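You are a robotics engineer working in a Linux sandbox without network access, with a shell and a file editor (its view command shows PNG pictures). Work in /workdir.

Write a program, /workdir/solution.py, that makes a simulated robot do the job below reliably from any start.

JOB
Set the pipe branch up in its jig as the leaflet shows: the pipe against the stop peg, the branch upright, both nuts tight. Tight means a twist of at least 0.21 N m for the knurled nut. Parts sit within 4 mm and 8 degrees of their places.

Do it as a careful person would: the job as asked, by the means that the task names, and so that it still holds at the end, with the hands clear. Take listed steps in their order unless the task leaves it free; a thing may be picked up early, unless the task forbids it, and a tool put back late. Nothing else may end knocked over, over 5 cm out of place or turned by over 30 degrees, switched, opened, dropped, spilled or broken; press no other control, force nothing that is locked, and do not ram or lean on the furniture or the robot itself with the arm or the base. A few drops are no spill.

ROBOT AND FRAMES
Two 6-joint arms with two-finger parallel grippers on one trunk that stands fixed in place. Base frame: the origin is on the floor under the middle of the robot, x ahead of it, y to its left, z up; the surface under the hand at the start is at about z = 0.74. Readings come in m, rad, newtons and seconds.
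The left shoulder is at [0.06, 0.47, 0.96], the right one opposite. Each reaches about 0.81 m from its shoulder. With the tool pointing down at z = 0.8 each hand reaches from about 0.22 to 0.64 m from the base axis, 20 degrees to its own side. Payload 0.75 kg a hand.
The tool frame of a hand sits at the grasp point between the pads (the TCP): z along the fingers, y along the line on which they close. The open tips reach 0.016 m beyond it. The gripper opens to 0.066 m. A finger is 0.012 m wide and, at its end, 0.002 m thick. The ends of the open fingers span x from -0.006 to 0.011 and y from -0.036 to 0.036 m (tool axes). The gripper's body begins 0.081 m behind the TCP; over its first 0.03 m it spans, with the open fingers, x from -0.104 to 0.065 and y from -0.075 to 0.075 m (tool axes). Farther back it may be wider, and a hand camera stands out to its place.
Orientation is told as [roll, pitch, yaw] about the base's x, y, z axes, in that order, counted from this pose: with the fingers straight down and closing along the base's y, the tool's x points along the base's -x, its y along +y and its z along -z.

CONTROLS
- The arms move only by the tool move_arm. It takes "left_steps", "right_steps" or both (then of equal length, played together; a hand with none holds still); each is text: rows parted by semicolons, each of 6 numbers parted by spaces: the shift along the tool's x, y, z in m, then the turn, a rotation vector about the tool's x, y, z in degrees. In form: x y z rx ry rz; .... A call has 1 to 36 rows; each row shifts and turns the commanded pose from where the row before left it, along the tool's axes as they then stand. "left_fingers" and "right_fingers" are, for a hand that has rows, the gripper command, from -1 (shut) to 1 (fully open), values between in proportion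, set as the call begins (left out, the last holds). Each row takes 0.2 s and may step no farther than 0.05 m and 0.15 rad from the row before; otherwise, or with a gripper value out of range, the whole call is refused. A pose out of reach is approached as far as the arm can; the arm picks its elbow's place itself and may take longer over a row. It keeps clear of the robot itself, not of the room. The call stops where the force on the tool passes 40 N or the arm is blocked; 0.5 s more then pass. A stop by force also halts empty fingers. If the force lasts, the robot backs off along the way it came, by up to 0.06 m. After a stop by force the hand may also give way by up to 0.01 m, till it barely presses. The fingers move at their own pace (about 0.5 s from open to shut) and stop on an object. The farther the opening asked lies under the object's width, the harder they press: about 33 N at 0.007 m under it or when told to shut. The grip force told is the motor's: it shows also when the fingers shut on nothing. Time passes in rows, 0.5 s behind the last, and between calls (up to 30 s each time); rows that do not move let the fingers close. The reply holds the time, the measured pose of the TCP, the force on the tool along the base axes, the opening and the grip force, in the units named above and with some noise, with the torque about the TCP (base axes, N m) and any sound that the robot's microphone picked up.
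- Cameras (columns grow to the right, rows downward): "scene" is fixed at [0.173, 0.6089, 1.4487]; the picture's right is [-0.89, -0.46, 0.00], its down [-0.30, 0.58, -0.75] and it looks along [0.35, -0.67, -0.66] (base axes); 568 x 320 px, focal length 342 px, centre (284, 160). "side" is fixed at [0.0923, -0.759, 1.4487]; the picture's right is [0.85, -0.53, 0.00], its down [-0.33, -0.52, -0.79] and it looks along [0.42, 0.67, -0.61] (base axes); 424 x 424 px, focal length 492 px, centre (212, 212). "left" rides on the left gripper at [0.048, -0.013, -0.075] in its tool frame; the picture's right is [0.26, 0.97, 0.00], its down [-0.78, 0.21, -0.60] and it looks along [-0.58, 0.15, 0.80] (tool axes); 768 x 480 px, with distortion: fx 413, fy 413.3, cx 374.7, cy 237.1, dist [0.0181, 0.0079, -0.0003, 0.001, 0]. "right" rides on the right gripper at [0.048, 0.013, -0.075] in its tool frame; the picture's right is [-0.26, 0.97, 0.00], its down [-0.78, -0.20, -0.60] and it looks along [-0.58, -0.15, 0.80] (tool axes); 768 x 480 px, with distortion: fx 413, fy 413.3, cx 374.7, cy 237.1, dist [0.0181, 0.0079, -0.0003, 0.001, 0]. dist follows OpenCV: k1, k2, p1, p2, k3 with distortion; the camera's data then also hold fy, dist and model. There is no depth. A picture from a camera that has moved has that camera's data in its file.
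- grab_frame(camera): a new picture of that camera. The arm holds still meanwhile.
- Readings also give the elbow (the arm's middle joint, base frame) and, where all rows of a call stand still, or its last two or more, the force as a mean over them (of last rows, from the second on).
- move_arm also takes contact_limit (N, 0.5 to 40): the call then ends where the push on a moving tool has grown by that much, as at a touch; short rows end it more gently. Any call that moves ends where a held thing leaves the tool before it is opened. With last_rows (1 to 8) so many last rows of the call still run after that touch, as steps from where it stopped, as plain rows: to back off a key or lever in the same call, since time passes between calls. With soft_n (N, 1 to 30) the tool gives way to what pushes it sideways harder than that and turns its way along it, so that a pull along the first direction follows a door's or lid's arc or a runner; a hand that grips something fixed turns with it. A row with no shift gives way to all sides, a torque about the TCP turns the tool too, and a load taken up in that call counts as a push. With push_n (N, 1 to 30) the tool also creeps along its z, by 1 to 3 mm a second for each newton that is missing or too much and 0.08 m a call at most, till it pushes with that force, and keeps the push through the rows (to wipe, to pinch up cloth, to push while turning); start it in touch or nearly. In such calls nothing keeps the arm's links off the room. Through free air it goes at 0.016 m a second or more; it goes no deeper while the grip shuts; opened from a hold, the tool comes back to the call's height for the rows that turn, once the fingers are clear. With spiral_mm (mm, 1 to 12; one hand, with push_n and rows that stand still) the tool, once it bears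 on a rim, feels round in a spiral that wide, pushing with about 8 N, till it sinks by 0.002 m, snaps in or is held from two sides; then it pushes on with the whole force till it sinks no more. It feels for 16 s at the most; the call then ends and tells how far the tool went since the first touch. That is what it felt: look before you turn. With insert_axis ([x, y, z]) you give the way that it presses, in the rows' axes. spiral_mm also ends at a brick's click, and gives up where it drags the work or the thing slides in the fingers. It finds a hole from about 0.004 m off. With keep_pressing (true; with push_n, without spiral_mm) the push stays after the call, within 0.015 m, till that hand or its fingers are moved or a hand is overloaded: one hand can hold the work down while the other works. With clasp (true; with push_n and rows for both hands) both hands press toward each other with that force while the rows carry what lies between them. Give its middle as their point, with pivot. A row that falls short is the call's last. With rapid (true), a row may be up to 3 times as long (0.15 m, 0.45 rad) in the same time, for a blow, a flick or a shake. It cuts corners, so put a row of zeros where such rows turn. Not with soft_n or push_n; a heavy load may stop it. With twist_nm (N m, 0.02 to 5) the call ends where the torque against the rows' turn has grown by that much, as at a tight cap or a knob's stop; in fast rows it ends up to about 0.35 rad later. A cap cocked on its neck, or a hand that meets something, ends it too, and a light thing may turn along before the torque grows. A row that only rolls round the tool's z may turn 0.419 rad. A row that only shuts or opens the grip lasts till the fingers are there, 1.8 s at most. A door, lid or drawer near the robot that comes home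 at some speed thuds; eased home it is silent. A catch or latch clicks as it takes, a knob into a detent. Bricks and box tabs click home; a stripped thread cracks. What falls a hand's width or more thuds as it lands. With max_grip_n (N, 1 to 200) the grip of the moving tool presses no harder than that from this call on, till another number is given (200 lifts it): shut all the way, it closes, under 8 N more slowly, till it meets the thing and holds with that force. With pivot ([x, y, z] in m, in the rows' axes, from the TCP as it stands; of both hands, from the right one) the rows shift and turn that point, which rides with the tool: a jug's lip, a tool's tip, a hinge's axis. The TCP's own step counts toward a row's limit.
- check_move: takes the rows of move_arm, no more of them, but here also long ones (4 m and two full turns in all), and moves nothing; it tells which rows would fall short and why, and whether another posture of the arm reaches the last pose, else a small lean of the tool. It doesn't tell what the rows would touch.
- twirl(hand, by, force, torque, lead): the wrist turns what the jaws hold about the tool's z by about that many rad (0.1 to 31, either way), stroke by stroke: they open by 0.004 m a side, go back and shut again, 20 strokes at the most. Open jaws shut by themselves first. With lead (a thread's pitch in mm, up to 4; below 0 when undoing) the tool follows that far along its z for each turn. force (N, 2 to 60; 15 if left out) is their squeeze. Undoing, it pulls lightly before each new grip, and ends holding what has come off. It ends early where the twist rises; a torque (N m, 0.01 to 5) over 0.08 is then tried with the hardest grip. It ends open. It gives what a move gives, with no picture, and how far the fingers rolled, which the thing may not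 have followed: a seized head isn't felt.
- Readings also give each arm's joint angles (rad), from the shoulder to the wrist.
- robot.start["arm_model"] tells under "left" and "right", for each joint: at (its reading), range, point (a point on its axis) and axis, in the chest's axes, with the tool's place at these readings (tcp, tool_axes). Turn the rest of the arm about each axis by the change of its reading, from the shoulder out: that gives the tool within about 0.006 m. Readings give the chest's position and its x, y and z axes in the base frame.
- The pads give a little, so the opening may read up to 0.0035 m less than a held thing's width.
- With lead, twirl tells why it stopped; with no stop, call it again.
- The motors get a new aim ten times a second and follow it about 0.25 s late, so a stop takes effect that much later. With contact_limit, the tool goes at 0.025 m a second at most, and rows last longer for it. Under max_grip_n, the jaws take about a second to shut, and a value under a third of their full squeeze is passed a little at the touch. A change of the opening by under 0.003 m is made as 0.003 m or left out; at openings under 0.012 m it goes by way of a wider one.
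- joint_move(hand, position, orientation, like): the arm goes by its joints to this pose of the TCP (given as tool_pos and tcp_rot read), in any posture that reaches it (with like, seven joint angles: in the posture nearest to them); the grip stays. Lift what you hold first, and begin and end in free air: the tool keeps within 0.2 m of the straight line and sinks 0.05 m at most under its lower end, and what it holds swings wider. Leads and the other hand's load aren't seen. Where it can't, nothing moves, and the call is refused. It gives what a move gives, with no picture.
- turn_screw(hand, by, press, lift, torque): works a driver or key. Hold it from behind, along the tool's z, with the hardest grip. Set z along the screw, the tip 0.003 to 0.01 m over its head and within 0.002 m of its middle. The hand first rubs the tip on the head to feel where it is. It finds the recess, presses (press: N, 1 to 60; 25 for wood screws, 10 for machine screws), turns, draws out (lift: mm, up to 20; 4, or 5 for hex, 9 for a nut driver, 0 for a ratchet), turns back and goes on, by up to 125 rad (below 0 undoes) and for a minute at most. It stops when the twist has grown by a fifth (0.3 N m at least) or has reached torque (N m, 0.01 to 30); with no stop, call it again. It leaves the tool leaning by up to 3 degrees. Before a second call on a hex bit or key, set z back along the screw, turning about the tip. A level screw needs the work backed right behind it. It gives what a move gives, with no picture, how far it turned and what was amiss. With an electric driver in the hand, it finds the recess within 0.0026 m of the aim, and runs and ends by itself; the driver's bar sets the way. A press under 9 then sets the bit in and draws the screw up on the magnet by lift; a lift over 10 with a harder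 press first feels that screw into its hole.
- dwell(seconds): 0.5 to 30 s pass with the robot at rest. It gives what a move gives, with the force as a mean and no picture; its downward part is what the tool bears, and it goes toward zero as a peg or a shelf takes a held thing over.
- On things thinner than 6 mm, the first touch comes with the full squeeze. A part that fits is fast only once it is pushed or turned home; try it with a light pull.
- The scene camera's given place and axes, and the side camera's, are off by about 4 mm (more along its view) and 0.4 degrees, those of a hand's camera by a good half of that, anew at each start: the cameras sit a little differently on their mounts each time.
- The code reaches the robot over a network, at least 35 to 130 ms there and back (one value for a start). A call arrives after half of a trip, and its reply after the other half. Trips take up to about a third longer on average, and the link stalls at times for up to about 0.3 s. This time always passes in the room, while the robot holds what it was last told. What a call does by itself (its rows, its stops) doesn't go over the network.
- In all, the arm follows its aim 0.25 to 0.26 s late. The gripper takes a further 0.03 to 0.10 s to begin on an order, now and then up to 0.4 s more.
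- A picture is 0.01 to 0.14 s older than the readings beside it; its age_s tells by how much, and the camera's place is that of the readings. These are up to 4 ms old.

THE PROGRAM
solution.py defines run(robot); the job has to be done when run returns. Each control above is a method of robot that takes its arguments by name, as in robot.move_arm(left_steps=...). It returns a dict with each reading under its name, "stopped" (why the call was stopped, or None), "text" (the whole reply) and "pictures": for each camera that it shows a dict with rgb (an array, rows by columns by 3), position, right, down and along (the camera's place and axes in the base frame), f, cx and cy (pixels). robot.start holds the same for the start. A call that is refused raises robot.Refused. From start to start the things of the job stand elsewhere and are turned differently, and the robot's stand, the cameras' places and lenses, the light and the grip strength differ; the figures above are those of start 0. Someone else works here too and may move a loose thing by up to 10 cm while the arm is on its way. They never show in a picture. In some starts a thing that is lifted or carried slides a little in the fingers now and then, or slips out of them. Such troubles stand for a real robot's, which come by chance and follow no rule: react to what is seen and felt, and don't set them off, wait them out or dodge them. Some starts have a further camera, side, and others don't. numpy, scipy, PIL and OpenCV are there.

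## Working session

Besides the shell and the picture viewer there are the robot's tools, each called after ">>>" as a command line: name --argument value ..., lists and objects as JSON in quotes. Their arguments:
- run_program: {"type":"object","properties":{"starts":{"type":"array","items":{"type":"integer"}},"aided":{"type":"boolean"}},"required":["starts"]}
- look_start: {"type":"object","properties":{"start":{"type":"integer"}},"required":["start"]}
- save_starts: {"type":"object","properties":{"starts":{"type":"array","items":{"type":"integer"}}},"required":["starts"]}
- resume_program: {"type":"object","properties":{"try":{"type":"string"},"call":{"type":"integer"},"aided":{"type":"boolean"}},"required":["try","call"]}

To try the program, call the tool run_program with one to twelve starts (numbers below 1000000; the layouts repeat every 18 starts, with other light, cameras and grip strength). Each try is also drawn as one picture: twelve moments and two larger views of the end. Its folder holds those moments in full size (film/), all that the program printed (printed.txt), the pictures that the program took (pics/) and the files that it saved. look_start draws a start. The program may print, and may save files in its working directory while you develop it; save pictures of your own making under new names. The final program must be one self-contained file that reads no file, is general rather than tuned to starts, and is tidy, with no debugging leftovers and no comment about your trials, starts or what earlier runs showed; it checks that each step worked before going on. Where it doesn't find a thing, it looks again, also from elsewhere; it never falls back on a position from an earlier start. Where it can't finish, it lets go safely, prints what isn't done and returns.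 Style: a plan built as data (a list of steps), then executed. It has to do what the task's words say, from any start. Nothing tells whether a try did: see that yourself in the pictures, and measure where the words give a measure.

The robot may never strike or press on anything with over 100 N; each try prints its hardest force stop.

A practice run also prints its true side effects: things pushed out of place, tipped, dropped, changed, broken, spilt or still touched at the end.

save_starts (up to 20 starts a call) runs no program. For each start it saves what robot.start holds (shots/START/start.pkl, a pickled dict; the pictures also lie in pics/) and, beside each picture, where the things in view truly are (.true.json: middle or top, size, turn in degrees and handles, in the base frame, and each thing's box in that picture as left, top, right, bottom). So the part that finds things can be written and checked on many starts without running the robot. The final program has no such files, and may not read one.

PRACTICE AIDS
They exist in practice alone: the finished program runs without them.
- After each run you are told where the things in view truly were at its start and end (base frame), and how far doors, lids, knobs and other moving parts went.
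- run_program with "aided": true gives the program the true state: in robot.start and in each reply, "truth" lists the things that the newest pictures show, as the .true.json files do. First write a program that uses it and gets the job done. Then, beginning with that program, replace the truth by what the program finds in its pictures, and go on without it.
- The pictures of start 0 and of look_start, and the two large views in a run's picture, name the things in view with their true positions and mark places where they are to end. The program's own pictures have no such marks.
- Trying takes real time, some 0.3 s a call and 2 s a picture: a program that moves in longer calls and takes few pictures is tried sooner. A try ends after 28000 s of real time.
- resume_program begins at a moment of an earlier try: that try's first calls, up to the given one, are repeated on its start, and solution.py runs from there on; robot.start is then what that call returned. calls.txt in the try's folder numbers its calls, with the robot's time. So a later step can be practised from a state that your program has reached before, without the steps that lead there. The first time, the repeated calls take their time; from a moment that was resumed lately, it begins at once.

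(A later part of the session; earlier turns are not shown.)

```bash
cd /workdir; cat dev/t8.py; cat dev/sv.py | head -30; tail -3 runs/029_start29/log.txt | cut -c1-200; ls runs/029_start29; cat runs/029_start29/printed.txt | tail -5; free -m; du -sh runs; df -h /workdir | tail -1
```

```text
"""planning feasibility on the true layouts"""
from sv import *
import os
K=dict(vee=VEE,strap=STRAP,pipe=PIPE,peg=PEG,saddle=SADDLE,branch=BRANCH,flange=FLANGE,nut=NUT)
def bench(n):
    class R: start=sstart(n)
    b=Fitter(R,PLAN);arms={a.name:a for a in b.arms};f=f'/tmp/bench{n}.pkl'
    if not os.path.exists(f):
        V=[View(arms[l[0]],l[2]) for l in slog(n)]
        for h in arms:
            vs=[v for v in V if v.arm.name==h]
            for v in vs: v.resume().check_mount()
            arms[h].wood=wood_colour(vs);b.calibrate(vs)
        for v in V: v.resume().check_jig((),3)
        P=[]
        for k,at in tparts(n):
            at=shift(-.0025)@at
            if k in('pipe','strap','saddle'):
                p=Part(K[k],b.belief);vs=sorted(V,key=lambda v:np.linalg.norm(v.picture.project(carry(inverse(v.camera),at[:3,3]))-[384,200]))[:3]
                b.identify(p,vs,at,1.5);at=p.at
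            P.append((k,at))
        pickle.dump(([g.value for g in b.belief.guesses[:7]],Ground.of_views(V,b.bodies()).heights,P),open(f,'wb'))
    vals,h,P=pickle.load(open(f,'rb'))
    for g,v in zip(b.belief.guesses,vals): g.value=v
    b.clutter=Ground(h)
    return b,P
if __name__=='__main__':
  Ground.of_views_=Ground.of_views
  for n in map(int,sys.argv[1:]):
    Ground.of_views=Ground.of_views_
    b,P=bench(n);out=[];Ground.of_views=lambda *a,**k:Ground.of_bodies([])
    b.leads=lambda kind,*a:[at for k,at in P if K[k] is kind]
    out.append(str([s.name for s in PLAN if b.hemmed_in(s)]))
    for step in PLAN:
        c=[(k,at) for k,at in P if K[k] is step.kind];o=[]
        for k,at in c:
            p=Part(step.kind,b.belief);p.guess.value=at
            txt=''
            for _ in range(4):
                start=b.surroundings(p,[]);t=b.choose(p,step,start,[])
                if t or step.kind is not STRAP: break
                arm=min(b.arms,key=lambda a:np.linalg.norm(a.outwards(p.at[:3,3])));cost,hand,way=best_push(arm,step.kind,start)
                out_=arm.outwards(p.at[:3,3]);rel=wrap(heading(p.at)-np.arctan2(out_[1],out_[0]),np.pi)
                txt+='(r%.3f rel%.0f push%.0f tilt%.0f c%.0f)'%(np.linalg.norm(out_),rel/DEG,np.linalg.norm(way[:3,3])*1e3,180-lean(hand)/DEG,cost)
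                if np.isinf(cost): break
                tip=carry(inverse(p.at),carry(hand,TIP[:3,3]));b.clutter=b.clutter.without(p.body)
                p.guess.value=about(carry(p.at,(-np.sign(tip[0])*.0236,0,0)),-np.sign(rel)*np.arctan((np.linalg.norm(way[:3,3])-.007)/.056))@p.at
            o.append((t.cost,at,txt+'%.0f'%t.cost) if t else (99,at,txt+'NONE'))
        out.append(c[0][0]+' '+'/'.join(x[2] for x in o))
        at=min(o,key=lambda x:x[0])[1];P=[x for x in P if x[1] is not at]
        b.clutter=b.clutter.without((step.kind.shape,at))
        p.guess.value=step.place;b.parts[step.name]=p;b.fitted.append(p);b.jig=Ground.of_bodies(b.bodies())
    print(n,'  '.join(out),flush=True)
from lib import *
def slog(n): return pickle.load(open(f'/workdir/runs/{"013" if n<12 else "014"}_start{n}/log.pkl','rb'))
def sstart(n): return pickle.load(open(f'/workdir/shots/{n}/start.pkl','rb'))
def truths(n):
    out={}
    for l in slog(n):
        for t in l[3] or []: out[(t['name'],tuple(t['centre']))]=t
    return list(out.values())
OX={0:(0,0),1:(5,0),2:(5,5),3:(5,5),4:(5,10),5:(5,10),6:(5,5),7:(0,0),8:(5,5),9:(5,5),10:(5,5),11:(5,5),12:(0,5),13:(0,0),14:(0,0),15:(0,-5),16:(0,0),17:(0,10)}
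def b2w(n): return shift(-0.4685-OX[n%18][0]/100,0.06-OX[n%18][1]/100,-0.74)
NAMES={'vee block':'vee','clamp strap':'strap','drilled pipe':'pipe','stop peg':'peg','branch saddle':'saddle','short branch pipe':'branch','pipe flange':'flange','knurled nut':'nut'}
def tpose(t,n):
    k=NAMES[t['name']];c=np.array(t['centre'])
    if k!='pipe': c[2]=t['foot_top_z'][0]
    return k,b2w(n)@shift(*c)@rot_z((t['yaw']+(90 if k in('vee','strap') else 0))*DEG)
def tparts(n):
    o=[]
    for t in truths(n):
        if t['name'] in NAMES:
            k,p=tpose(t,n)
            if not any(k==k2 and np.linalg.norm(p[:3,3]-p2[:3,3])<.01 for k2,p2 in o): o.append((k,p))
    return o
  33   51.1   [31] jig 0.52(15) step [0.7 0.  0.1] [-0. -0.  0.]
  33   51.1   [33] jig 0.65(236) step [ 0.3 -0.5  0.6] [-0.1 -0.1 -0. ]
  33   51.1  surveyed base [516.3  -8.8 736.7] h0.4 l0.3 offs [array([ 1.7,  0.4,  0.3, -3.6, -0.8,  1.9]), array([-0.8,  0.3, -0.3,  2.1,  1.8,  0.3])]
calls.txt
film
film.png
log.txt
pics
printed.txt
solution.py
               total        used        free      shared  buff/cache   available
Mem:            3984         351        3331          13         533        3633
Swap:              0           0           0
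5.1G	runs
/dev/vda        252G  6.7G   75G   9% /
```

```bash
cd /workdir; wc -l src/*; cat src/00_head.py src/20_things.py
```

```text
  101 src/00_head.py
  181 src/10_shapes.py
   48 src/18_hand.py
  142 src/20_things.py
   64 src/25_belief.py
  203 src/30_vision.py
  292 src/40_arm.py
   88 src/45_view.py
  174 src/50_search.py
  120 src/60_plan.py
  259 src/70_bench.py
  400 src/80_work.py
   58 src/90_run.py
 2130 total
"""Set the pipe branch up in its jig.

Lengths are in metres (drawings in millimetres), angles in radians, poses are
4 x 4 matrices in the base frame unless a name says otherwise.
"""
from contextlib import suppress
from dataclasses import dataclass
from functools import cached_property
from itertools import product, takewhile

import cv2
import numpy as np
from scipy.spatial import ConvexHull
from scipy.spatial.transform import Rotation

MM = 0.001
DEG = np.pi / 180
UP = np.array([0.0, 0.0, 1.0])


# ---------------------------------------------------------------- poses

def pose(rot=None, pos=(0, 0, 0)):
    out = np.eye(4)
    if rot is not None:
        out[:3, :3] = rot
    out[:3, 3] = pos
    return out


def shift(x=0.0, y=0.0, z=0.0):
    return pose(pos=(x, y, z))


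def turn(vector):
    return pose(cv2.Rodrigues(np.asarray(vector, float))[0])


def rot_x(angle):
    return turn((angle, 0, 0))


def rot_y(angle):
    return turn((0, angle, 0))


def rot_z(angle):
    return turn((0, 0, angle))


def about(point, angle):
    """A turn about the upright through a point."""
    return shift(*point) @ rot_z(angle) @ shift(*-point)


def inverse(a):
    return pose(a[:3, :3].T, -a[:3, :3].T @ a[:3, 3])


def carry(a, points):
    return np.asarray(points, float) @ a[:3, :3].T + a[:3, 3]


def nudge(step):
    """The pose of a small step: three shifts, then a rotation vector."""
    return shift(*step[:3]) @ turn(step[3:])


def step_of(a):
    return np.r_[a[:3, 3], Rotation.from_matrix(a[:3, :3]).as_rotvec()]


def adjoint(a):
    """Takes a small step in the frame a to the same motion in a's parent frame."""
    out = np.zeros((6, 6))
    out[:3, :3] = out[3:, 3:] = a[:3, :3]
    out[:3, 3:] = np.cross(a[:3, 3], a[:3, :3].T).T
    return out


def some(points, count):
    """At most so many of the points, always the same ones."""
    return np.random.default_rng(0).permutation(points)[:count]


def unit(v):
    return v / np.maximum(np.linalg.norm(v, axis=-1, keepdims=True), 1e-12)


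def wrap(angle, period=2 * np.pi):
    return (angle + period / 2) % period - period / 2


def lean(a):
    """How far the z axis of a pose leans from the vertical."""
    return np.arccos(np.clip(a[2, 2], -1, 1))


def heading(a):
    return np.arctan2(a[1, 0] - a[0, 1], a[0, 0] + a[1, 1])



# ---------------------------------------------------------------- the jig and its parts
# The world frame lies on the table under the middle of the clamped pipe, with the pipe along y.

PLATE_TOP = 16
DOWEL_X, DOWEL_Y = 36.15, 98
STUD_X, STUD_Y, STUD_TOP = 36.15, 60, PLATE_TOP + 91.1
HEEL_X, HEEL_TOP = 68.1, PLATE_TOP + 62.4
PEG_Y = -128.55
PIPE_RADIUS = 21.2
PIPE_AXIS = PLATE_TOP + 41.9


def jig_shape():
    def on_plate(x, y):
        return at_mm(x, y, PLATE_TOP)

    solids = [brick(-58, 85.8, -154.9, 154.9, 0, PLATE_TOP)]
    dowel = [(0, 0), (3.8, 0), (3.8, 11.7), (2.65, 15.1), (0, 15.1)]
    stud = [(0, 0), (3.8, 0), (3.8, 89.5), (3.1, 91.1), (0, 91.1)]
    heel = [(0, 0), (7.85, 0), (7.85, 62.3), (3, 62.3), (3, 73.7), (1.5, 76), (0, 76)]
    for end in (-1, 1):
        solids += [Lathe(stud, on_plate(STUD_X, end * STUD_Y), rings=[1, 3]),
                   Lathe(heel, on_plate(HEEL_X, end * STUD_Y), rings=[1, 2, 5])]
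        for side in (-1, 1):
            solids += [Lathe(dowel, on_plate(side * DOWEL_X, end * DOWEL_Y), rings=[1, 3]),
                       rod(5.2, 0, 1.3, on_plate(13.9 + side * 59.9, end * 142.9), rings=[2])]
    return Shape(solids, [rod(5.9, 0, PLATE_TOP, at_mm(y=PEG_Y), rings=[2])])


def vee_shape():
    half = [(46.1, 0), (46.1, 9.7), (26.15, 9.7), (26.15, 34), (22.1, 34)]
    outline = half + [(0, 11.9)] + [(-x, z) for x, z in half[::-1]]
    return Shape([Prism(outline, 24)], [rod(4.3, 0, 9.7, at_mm(x)) for x in (-DOWEL_X, DOWEL_X)])


def strap_shape():
    return Shape([brick(-45.2, 45.2, -10.9, 10.9, 0, 9.7)],
                 [rod(4.55, 0, 9.7, at_mm(2.5)), rod(3.5, 0, 9.7, at_mm(34.4))])


def cut_curve(radius, pipe_axis):
    """Where an upright cylinder meets the top of the pipe, which lies along x at that height."""
    r, big = radius * MM, PIPE_RADIUS * MM
    return loop_points(lambda a: np.c_[r * np.cos(a), r * np.sin(a),
                                       pipe_axis * MM + np.sqrt(big ** 2 - (r * np.sin(a)) ** 2)], r)


def pipe_shape():
    along_x = rot_y(np.pi / 2)
    mouths = [ring_points(19 * MM, end * 120 * MM) for end in (-1, 1)]
    curves = [(carry(along_x, p), carry(along_x, t)) for p, t in mouths] + [cut_curve(10, 0)]
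    return Shape([rod(PIPE_RADIUS, -120, 120, along_x)], curves=curves)


SADDLE_AXIS = -12.4


def saddle_shape():
    profile = [(7.9, 0), (17, 0), (17, 29.6), (16, 30.6), (11.9, 30.6), (10.9, 29.6), (10.9, 18), (7.9, 18)]
    mouth = rod(PIPE_RADIUS - 0.2, -20, 20, at_mm(z=SADDLE_AXIS) @ rot_y(np.pi / 2), rings=[])
    return Shape([Lathe(profile, rings=[3, 4, 5])], [mouth], [cut_curve(17, SADDLE_AXIS)])


def flange_shape():
    profile = [(10.9, 0), (16, 0), (16, 8), (28.85, 8), (28.85, 18), (7.8, 18), (7.8, 12), (10.9, 12)]
    return Shape([Lathe(profile)], [rod(2.8, 8, 18, rot_z(a * DEG) @ at_mm(22.25)) for a in (45, 135, 225, 315)])


def peg_shape():
    profile = [(0, 0), (4.2, 0), (5.8, 1.6), (5.8, 14.2), (7.96, 14.2), (7.96, 61), (7.06, 61.9), (0, 61.9)]
    return Shape([Lathe(profile, rings=[1, 2, 4, 6])])


def branch_shape():
    profile = [(7.9, 0), (9.3, 0), (10.5, 1.3), (10.5, 58.7), (9.3, 60), (7.9, 60)]
    return Shape([Lathe(profile, rings=[0, 2, 3, 4, 5])])


def nut_shape():
    profile = [(4.22, 0), (7.7, 0), (7.7, 6.25), (15.05, 6.25), (15.05, 15.3), (14.05, 16.15), (4.22, 16.15)]
    return Shape([Lathe(profile, rings=[0, 1, 2, 3, 5, 6])], roughness=0.3)


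JIG = jig_shape()


def turns(count):
    return np.array([rot_z(2 * np.pi * k / count) for k in range(count)])


class Kind:
    """A kind of part.

    twins: the turns that leave it as it was; lookalikes: those that change only its details.
    rests: the ways in which it can lie, the usual one first.
    pinches: (frame whose y is the closing line, width in mm, cost), one for each set of twins.
    """

    def __init__(self, name, shape, tint, twins, rests, pinches, lookalikes=turns(1)):
        self.name, self.shape, self.tint = name, shape, tint
        self.twins, self.lookalikes, self.round = twins, lookalikes, len(twins) > 12
        self.rests = [shift(z=-carry(r, shape.skin)[:, 2].min()) @ r for r in rests]
        ways = [rot_y(angle) @ inverse(PINCH) for angle in np.arange(0, 360, 7.5) * DEG]
        grips = [(frame @ way, width * MM, cost) for frame, width, cost in pinches for way in ways
                 if shape.radius < 0.07 or shape.distance(carry(frame @ way, HAND_POINTS)).min() > 12 * MM]
        self.grips, self.widths, self.costs = (np.array(column) for column in zip(*grips))

    def misfit(self, a, b):
        """The distance and the angle between two poses, twins counting as the same."""
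        distance = np.linalg.norm(carry(a, self.shape.middle) - carry(b, self.shape.middle))
        between = inverse(a) @ b @ self.twins
        cosine = between[:, 2, 2] if self.round else (np.trace(between, axis1=1, axis2=2) - 2) / 2
        return distance, np.arccos(np.clip(cosine.max(), -1, 1))


def across(places, width, headings=(0,), spin=rot_z):
    """Pinches at these places, each (x, z, cost), closing at these headings in degrees."""
    return [(at_mm(x, 0, z) @ spin(angle * DEG), width, cost) for x, z, cost in places for angle in headings]


UPRIGHT, ON_SIDE, ON_HEAD = np.eye(4), rot_x(np.pi / 2), rot_x(np.pi)
ROLLS = np.array([rot_x(angle * DEG) for angle in range(0, 360, 20)])

VEE = Kind("vee block", vee_shape(), "orange", turns(2), [UPRIGHT, ON_SIDE, ON_HEAD],
           across([(0, 24, 0)], 52, [90]) + across([(17, 15, 0.3), (-17, 15, 0.3), (0, 10, 0.6)], 24))
PEG = Kind("stop peg", peg_shape(), "red", turns(24), [UPRIGHT, ON_SIDE, ON_HEAD],
           across([(0, 42, 0), (0, 52, 0.3), (0, 57, 1.5)], 16))
PIPE = Kind("pipe", pipe_shape(), "grey", turns(2), [UPRIGHT],
            across([(0, 0, 0), (12, 0, 1), (-12, 0, 1)], 42, range(0, 180, 10), rot_x), ROLLS)
SADDLE = Kind("saddle", saddle_shape(), "dark", turns(2), [UPRIGHT, ON_SIDE, ON_HEAD],
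              across([(0, 19, 0), (0, 23, 0.5)], 34, range(0, 180, 15)), turns(18)[:9])
STRAP = Kind("strap", strap_shape(), "dark", turns(1), [UPRIGHT, ON_SIDE],
             across([(x, z, abs(x) / 60 + (z - 8) / 3) for x in (-22, -8, 8, 22) for z in (8, 9.5, 11)], 22, (0, 180)),
             turns(2))
NUT = Kind("nut", nut_shape(), "brass", turns(24), [UPRIGHT, ON_HEAD, ON_SIDE],
           across([(0, 11, 0.3), (0, 13, 0)], 30))
BRANCH = Kind("branch pipe", branch_shape(), "dark", turns(24), [UPRIGHT, ON_SIDE],
              across([(0, 40, 0), (0, 50, 0.3), (0, 55, 1.5)], 21))
FLANGE = Kind("flange", flange_shape(), "light", turns(4), [UPRIGHT, ON_HEAD],
              across([(0, 13, 0), (0, 15, 0.4)], 58, range(0, 90, 15)), turns(24)[:6])
```

```bash
cd /workdir; cat src/40_arm.py
```

```text
# ---------------------------------------------------------------- the arms

UPPER_ARM, ELBOW_BEND, FOREARM, HAND = 0.30585, 11.227 * DEG, 0.3, 0.1998
SHOULDER = np.array([0.06, 0.47, 0.96])
TOOL_DOWN = pose(np.diag([-1.0, 1.0, -1.0]))
JOINTS_LOW = np.array([-0.9, -1.2, 0.52, -2.6, 0.17, -2.97])
JOINTS_HIGH = np.array([1.9, 1.19, 2.75, 2.6, 2.1, 2.97])
OFFSET_SPREAD = np.array([1.0, 0.6, 0.6, 2.5, 1.3, 4.5]) * DEG
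SLACK = doubt(0.6, 0.15, at_mm(z=-100))
# Forces on the tool that the joints' friction alone does not explain: a light push, a firm one, and a block.
LIGHT, FIRM, BLOCKED = 5.5, 16, np.array([24, 24, 12])
# Near full stretch a small move of the elbow needs the shoulder to turn back through its wide band of friction.
ALL_JOINTS, BUT_ELBOW = [0, 1, 2, 3, 4, 5], [0, 1, 3, 4, 5]


class Trouble(Exception):
    """Something did not go as planned."""


def leads(q):
    """How far each joint's command leads it while it turns down, and up, against friction and gravity."""
    reach = UPPER_ARM * np.sin(q[1] + ELBOW_BEND) + FOREARM * np.sin(q[1] + q[2]) + 0.1 * np.sin(q[1] + q[2] + q[4])
    return np.array([[-3, -1 - 93 * reach, -14.5, -3.5, -5, -3.5], [3, 18 - 45 * reach, 0.5, 4, 4, 4.5]]) * 1e-3


class Arm:
    """One arm. Its joints are told as they read, its poses as they truly are in the world."""

    def __init__(self, robot, name, belief, base):
        self.robot, self.name, self.belief, self.base = robot, name, belief, base
        self.sign = 1 if name == "right" else -1
        self.shoulder = SHOULDER * [1, -self.sign, 1]
        self.offsets = belief.add(np.zeros(6), np.diag(OFFSET_SPREAD ** 2))
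        self.slack = belief.add(np.eye(4), SLACK)
        self.joints = None
        self.read(robot.start)
        self.command, self.aim = self.joints, self.told      # what it was last told, in its joints and as a pose
        self.told_mount = inverse(self.told) @ Picture(robot.start["pictures"][name]).told
        self.mount = belief.add(self.told_mount, doubt([2, 2, 3.5], 0.25))
        self.wood = None            # the colour of the table in its camera
        self.calibrated = False
        self.load = None            # the part that the fingers hold, ...
        self.width = WIDEST         # ... and its width between them

    # kinematics

    def frames(self, q):
        """The frames of the six joints and of the tool, in the base frame."""
        s = self.sign
        waist = shift(*self.shoulder) @ rot_z(s * q[0])
        elbow = waist @ rot_y(q[1] + ELBOW_BEND) @ shift(z=UPPER_ARM) @ rot_y(q[2] - ELBOW_BEND - np.pi / 2)
        wrist = elbow @ shift(FOREARM) @ rot_x(s * q[3])
        tool = wrist @ rot_y(q[4]) @ rot_x(s * q[5]) @ shift(HAND) @ rot_y(np.pi / 2)
        return waist, elbow, wrist, tool

    def forward(self, q):
        return self.frames(q)[-1]

    def jacobian(self, q):
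        """The step of the tool, in its own frame, for a small turn of each joint."""
        waist, elbow, wrist, tool = self.frames(q)
        axes = ((waist, 5, self.sign), (waist, 4, 1), (elbow, 4, 1), (wrist, 3, self.sign), (wrist, 4, 1),
                (tool, 5, self.sign))
        return np.array([sign * adjoint(inverse(tool) @ frame)[:, k] for frame, k, sign in axes]).T

    def backward(self, tools):
        """The joints that put the tool at these poses in the base frame; NaN out of reach."""
        rot = tools[..., :3, :3]
        x, y, z = np.moveaxis(tools[..., :3, 3] - HAND * rot[..., 2] - self.shoulder, -1, 0)
        cosine = (x * x + y * y + z * z - UPPER_ARM ** 2 - FOREARM ** 2) / (2 * UPPER_ARM * FOREARM)
        bend = np.arccos(np.where(abs(cosine) <= 1, cosine, np.nan))
        waist = np.arctan2(y, x)
        upper = np.arctan2(np.hypot(x, y), z) - np.arctan2(FOREARM * np.sin(bend), UPPER_ARM + FOREARM * cosine)
        slope = upper + bend
        along = np.stack([np.sin(slope) * np.cos(waist), np.sin(slope) * np.sin(waist), np.cos(slope)], -1)
        aside = np.stack([-np.sin(waist), np.cos(waist), 0 * waist], -1)
        n = np.stack([along, aside, np.cross(along, aside)], -2) @ rot
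        return np.stack([self.sign * waist, upper - ELBOW_BEND, bend + ELBOW_BEND,
                         self.sign * np.arctan2(n[..., 1, 2], -n[..., 2, 2]), np.arccos(np.clip(n[..., 0, 2], -1, 1)),
                         self.sign * np.arctan2(n[..., 0, 1], -n[..., 0, 0])], -1)

    def joints_for(self, hands):
        return self.backward(inverse(self.base.value) @ hands @ inverse(self.slack.value)) - self.offsets.value

    def hand_at(self, joints):
        return self.base.value @ self.forward(joints + self.offsets.value) @ self.slack.value

    @property
    def hand(self):
        return self.hand_at(self.joints)

    def outwards(self, point):
        """The level way from the shoulder to a point of the world."""
        return (point - carry(self.base.value, self.shoulder)) * [1, 1, 0]

    def room(self, hands):
        """How far the joints stay inside their working range at these poses; below zero outside."""
        q = self.joints_for(hands)
        return np.nan_to_num(np.minimum(q - JOINTS_LOW, JOINTS_HIGH - q).min(-1), nan=-1)

    # readings

    def read(self, reply):
        key = self.name + "_"
        rot = Rotation.from_euler("xyz", reply[key + "tcp_rot"]).as_matrix()
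        self.told = pose(rot, reply[key + "tool_pos"]) @ TOOL_DOWN
        self.opening = reply[key + "gripper_width"]
        self.force = np.array(reply[key + "force"])
        self.moment = np.array(reply[key + "moment"])
        self.arrive(np.delete(reply[key + "joint angles"], 2))

    @property
    def gripping(self):
        return -5 * MM < self.opening - self.width < 3 * MM

    def arrive(self, joints):
        """Takes on a new posture, in which less is known of the arm's slack."""
        if self.joints is not None:
            kept = np.exp(-np.sqrt(np.abs(joints - self.joints).max() / 0.3))
            self.slack.value = nudge(kept * step_of(self.slack.value))
            self.belief.fade(self.slack, kept, (1 - kept ** 2) * SLACK)
        self.joints = joints

    # motion

    def send(self, path, fingers=None, **options):
        """Commands a path of joints, a row for each; returns why it was stopped, if it was."""
        if fingers is not None:
            options[self.name + "_fingers"] = float(np.clip(2 * fingers / WIDEST - 1, -1, 1))
        for first in range(0, len(path), 36):
            rows, aim = [], self.aim
            for command in path[first:first + 36]:
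                step = step_of(inverse(aim) @ self.forward(command))
                row = np.r_[step[:3].round(4), (step[3:] / DEG).round(2)]
                aim = aim @ nudge(row * [1, 1, 1, DEG, DEG, DEG])
                rows.append(" ".join(f"{value:.4f}" for value in row))
            try:
                reply = self.robot.move_arm(**{self.name + "_steps": "; ".join(rows)}, **options)
            except self.robot.Refused as refusal:
                return str(refusal)
            stopped = self.accept(reply, command, aim)
            if stopped:
                self.settle()
                return stopped
        return None

    def order(self, command):
        """Commands a nearby posture outright, free of the small errors that rows add up."""
        aim = self.forward(command)
        angles = Rotation.from_matrix((aim @ TOOL_DOWN)[:3, :3]).as_euler("xyz")
        reply = self.robot.joint_move(hand=self.name, position=aim[:3, 3].tolist(), orientation=angles.tolist(),
                                      like=np.insert(command, 2, 0).tolist())
        return self.accept(reply, command, aim)

    def accept(self, reply, command, aim):
        self.read(reply)
        stopped = reply["stopped"] or ("out of reach" if "out of reach" in reply["text"] else None)
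        self.command, self.aim = (self.joints, self.told) if stopped else (command, aim)
        return stopped

    def settle(self):
        """Gives the arm a known command that keeps it where it is."""
        with suppress(self.robot.Refused):
            self.order(self.joints + leads(self.joints).mean(0))

    def check(self, stopped):
        if stopped:
            raise Trouble(f"the {self.name} arm was stopped: {stopped}")

    def move(self, path, **options):
        self.check(self.send(path, **options))

    def set_fingers(self, opening):
        self.move([self.command] * 4, fingers=opening)

    @property
    def lag(self):
        """From the tool to where it is commanded to be."""
        return (self.aim - self.told)[:3, 3]

    # long moves

    def commands_for(self, path):
        """The commands that lead the joints along a path."""
        if np.isnan(path).any():
            raise Trouble("the way is out of reach")
        commands = [self.command]
        lead, moved = self.command - self.joints, np.zeros(6)
        for before, joints in zip([self.joints, *path], path):
            moved = np.clip(moved + joints - before, -0.005, 0.005)
            down, up = leads(joints)
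            lead = np.where(moved > 0.003, up, np.where(moved < -0.003, down, np.clip(lead, down, up)))
            commands.append(joints + lead)
        return np.array(commands)

    def rows_for(self, a, b, pace):
        step = step_of(inverse(self.forward(a)) @ self.forward(b))
        return max(np.linalg.norm(step[:3]) / pace, np.linalg.norm(step[3:]) / min(0.13, 6 * pace + 0.02),
                   np.abs(b - a).max() / 0.2)

    def paced(self, path, pace):
        """Rows for a path of the joints that start and stop softly, at a pace in metres a row."""
        commands = self.commands_for(path)
        length = np.r_[0, np.cumsum([self.rows_for(a, b, pace) + 1e-6 for a, b in zip(commands, commands[1:])])]
        count = int(length[-1] + 2.7)
        steps = np.minimum(np.minimum(np.arange(1, count + 1), np.arange(count, 0, -1) - 0.3) / 2, 1)
        marks = np.cumsum(steps) / steps.sum() * length[-1]
        return np.array([np.interp(marks, length, column) for column in commands.T]).T

    def path_through(self, stops):
        """Straight in the joints from each posture to the next."""
        return np.vstack([np.linspace(a, b, int(np.abs(b - a).max() / 0.04) + 5)[1:]
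                          for a, b in zip([self.joints, *stops], stops)])

    def swing(self, stops, **options):
        self.move(self.paced(self.path_through(stops), 0.035), **options)

    def glide(self, goal, pace=0.015):
        """Takes the hand straight to a pose."""
        start = self.hand
        step = step_of(inverse(start) @ goal)
        count = int(max(np.linalg.norm(step[:3]) / 0.004, np.linalg.norm(step[3:]) / 0.03)) + 1
        hands = np.array([start @ nudge(step * (k + 1) / count) for k in range(count)])
        self.move(self.paced(self.joints_for(hands), pace))

    def circle(self, hand, axis, first, last, fingers, pace=0.015, **options):
        """Sets the fingers, then takes a pose of the hand round an upright axis from one angle to another."""
        angles = np.linspace(first, last, int(abs(last - first) / 0.04) + 2)[1:]
        path = self.paced(self.joints_for(np.array([about(axis, angle) @ hand for angle in angles])), pace)
        return self.send(np.vstack([self.command, self.command, path]), fingers, **options)

    def hover(self, goal, height):
        """Takes the hand to so high above a nearby pose that the shoulder alone can bring it down there."""
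        joints = self.joints_for(goal) - self.dip(height)
        try:
            stopped = self.order(self.commands_for([joints])[-1])
        except self.robot.Refused:
            stopped = self.send(self.paced([joints], 0.01))
        self.check(stopped)

    # small moves, of a point key that is given in the hand's frame

    def slope(self, key):
        """How the point shifts and the hand turns in the world for a small turn of each joint."""
        return adjoint(pose(self.hand[:3, :3]) @ shift(*-key)) @ self.jacobian(self.joints + self.offsets.value)

    def turns_for(self, key, way, twist=np.zeros(3), joints=BUT_ELBOW):
        """The turns of some joints that shift the point that way, and twist the hand as far as they can."""
        weights, turns = np.repeat([1, 0.03], 3), np.zeros(6)
        turns[joints] = np.linalg.lstsq(weights[:, None] * self.slope(key)[:, joints], weights * np.r_[way, twist])[0]
        return turns

    def dip(self, depth):
        """The turn of the shoulder that lowers the hand so far."""
        return np.eye(6)[1] * depth / np.hypot(*(self.told[:3, 3] - self.shoulder)[:2])

    def miss(self, goal, key, twisting=False):
        """How far the hand is aside of a pose and above it, and the turns that would leave only a dip to it."""
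        hand = self.hand
        turns = self.turns_for(key, carry(goal, key) - carry(hand, key), step_of(goal @ inverse(hand))[3:] * twisting)
        height, turns[1] = turns[1] / self.dip(1)[1], 0
        return np.linalg.norm(self.slope(key)[:2] @ turns), height, turns

    def inch(self, turns):
        """Turns the joints' command slowly."""
        step = self.jacobian(self.joints) @ turns
        count = int(max(np.linalg.norm(step[:3]) / (1.2 * MM), np.linalg.norm(step[3:]) / 0.006)) + 1
        self.move(np.linspace(self.command, self.command + turns, count + 1)[1:])

    def push(self, key, way, joints=BUT_ELBOW):
        self.inch(self.turns_for(key, way, joints=joints))

    def stir(self, key, radius):
        """Takes the command once round a level circle, and back to its middle."""
        angles = np.linspace(0, 2.5 * np.pi, 21)[1:]
        reach = radius * np.minimum(np.minimum(np.arange(1, 21), np.arange(19, -1, -1)) / 3, 1)
        self.move([self.command + self.turns_for(key, carry(rot_z(a), (r, 0, 0))) for r, a in zip(reach, angles)])

    def creep(self, goal, key, within, above=0.0):
        """Lines the hand up over a pose and lowers it till it is so far above, in small steps."""
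        for count in range(16):
            aside, height, turns = self.miss(goal, key, count < 2)
            height -= above
            if aside < within and height < within + 0.3 * above + 0.4 * MM:
                return
            if (np.r_[np.abs(self.force[:2]), self.force[2]] > BLOCKED).any():
                raise Trouble(f"something is in the way of the {self.name} hand")
            on_line = aside < 2 * within + 0.25 * height
            depth = np.clip(0.7 * height + 0.3 * MM, 0, 6 * MM) * on_line
            self.inch(0.85 * turns * (aside > 0.7 * within) + self.dip(depth))
```

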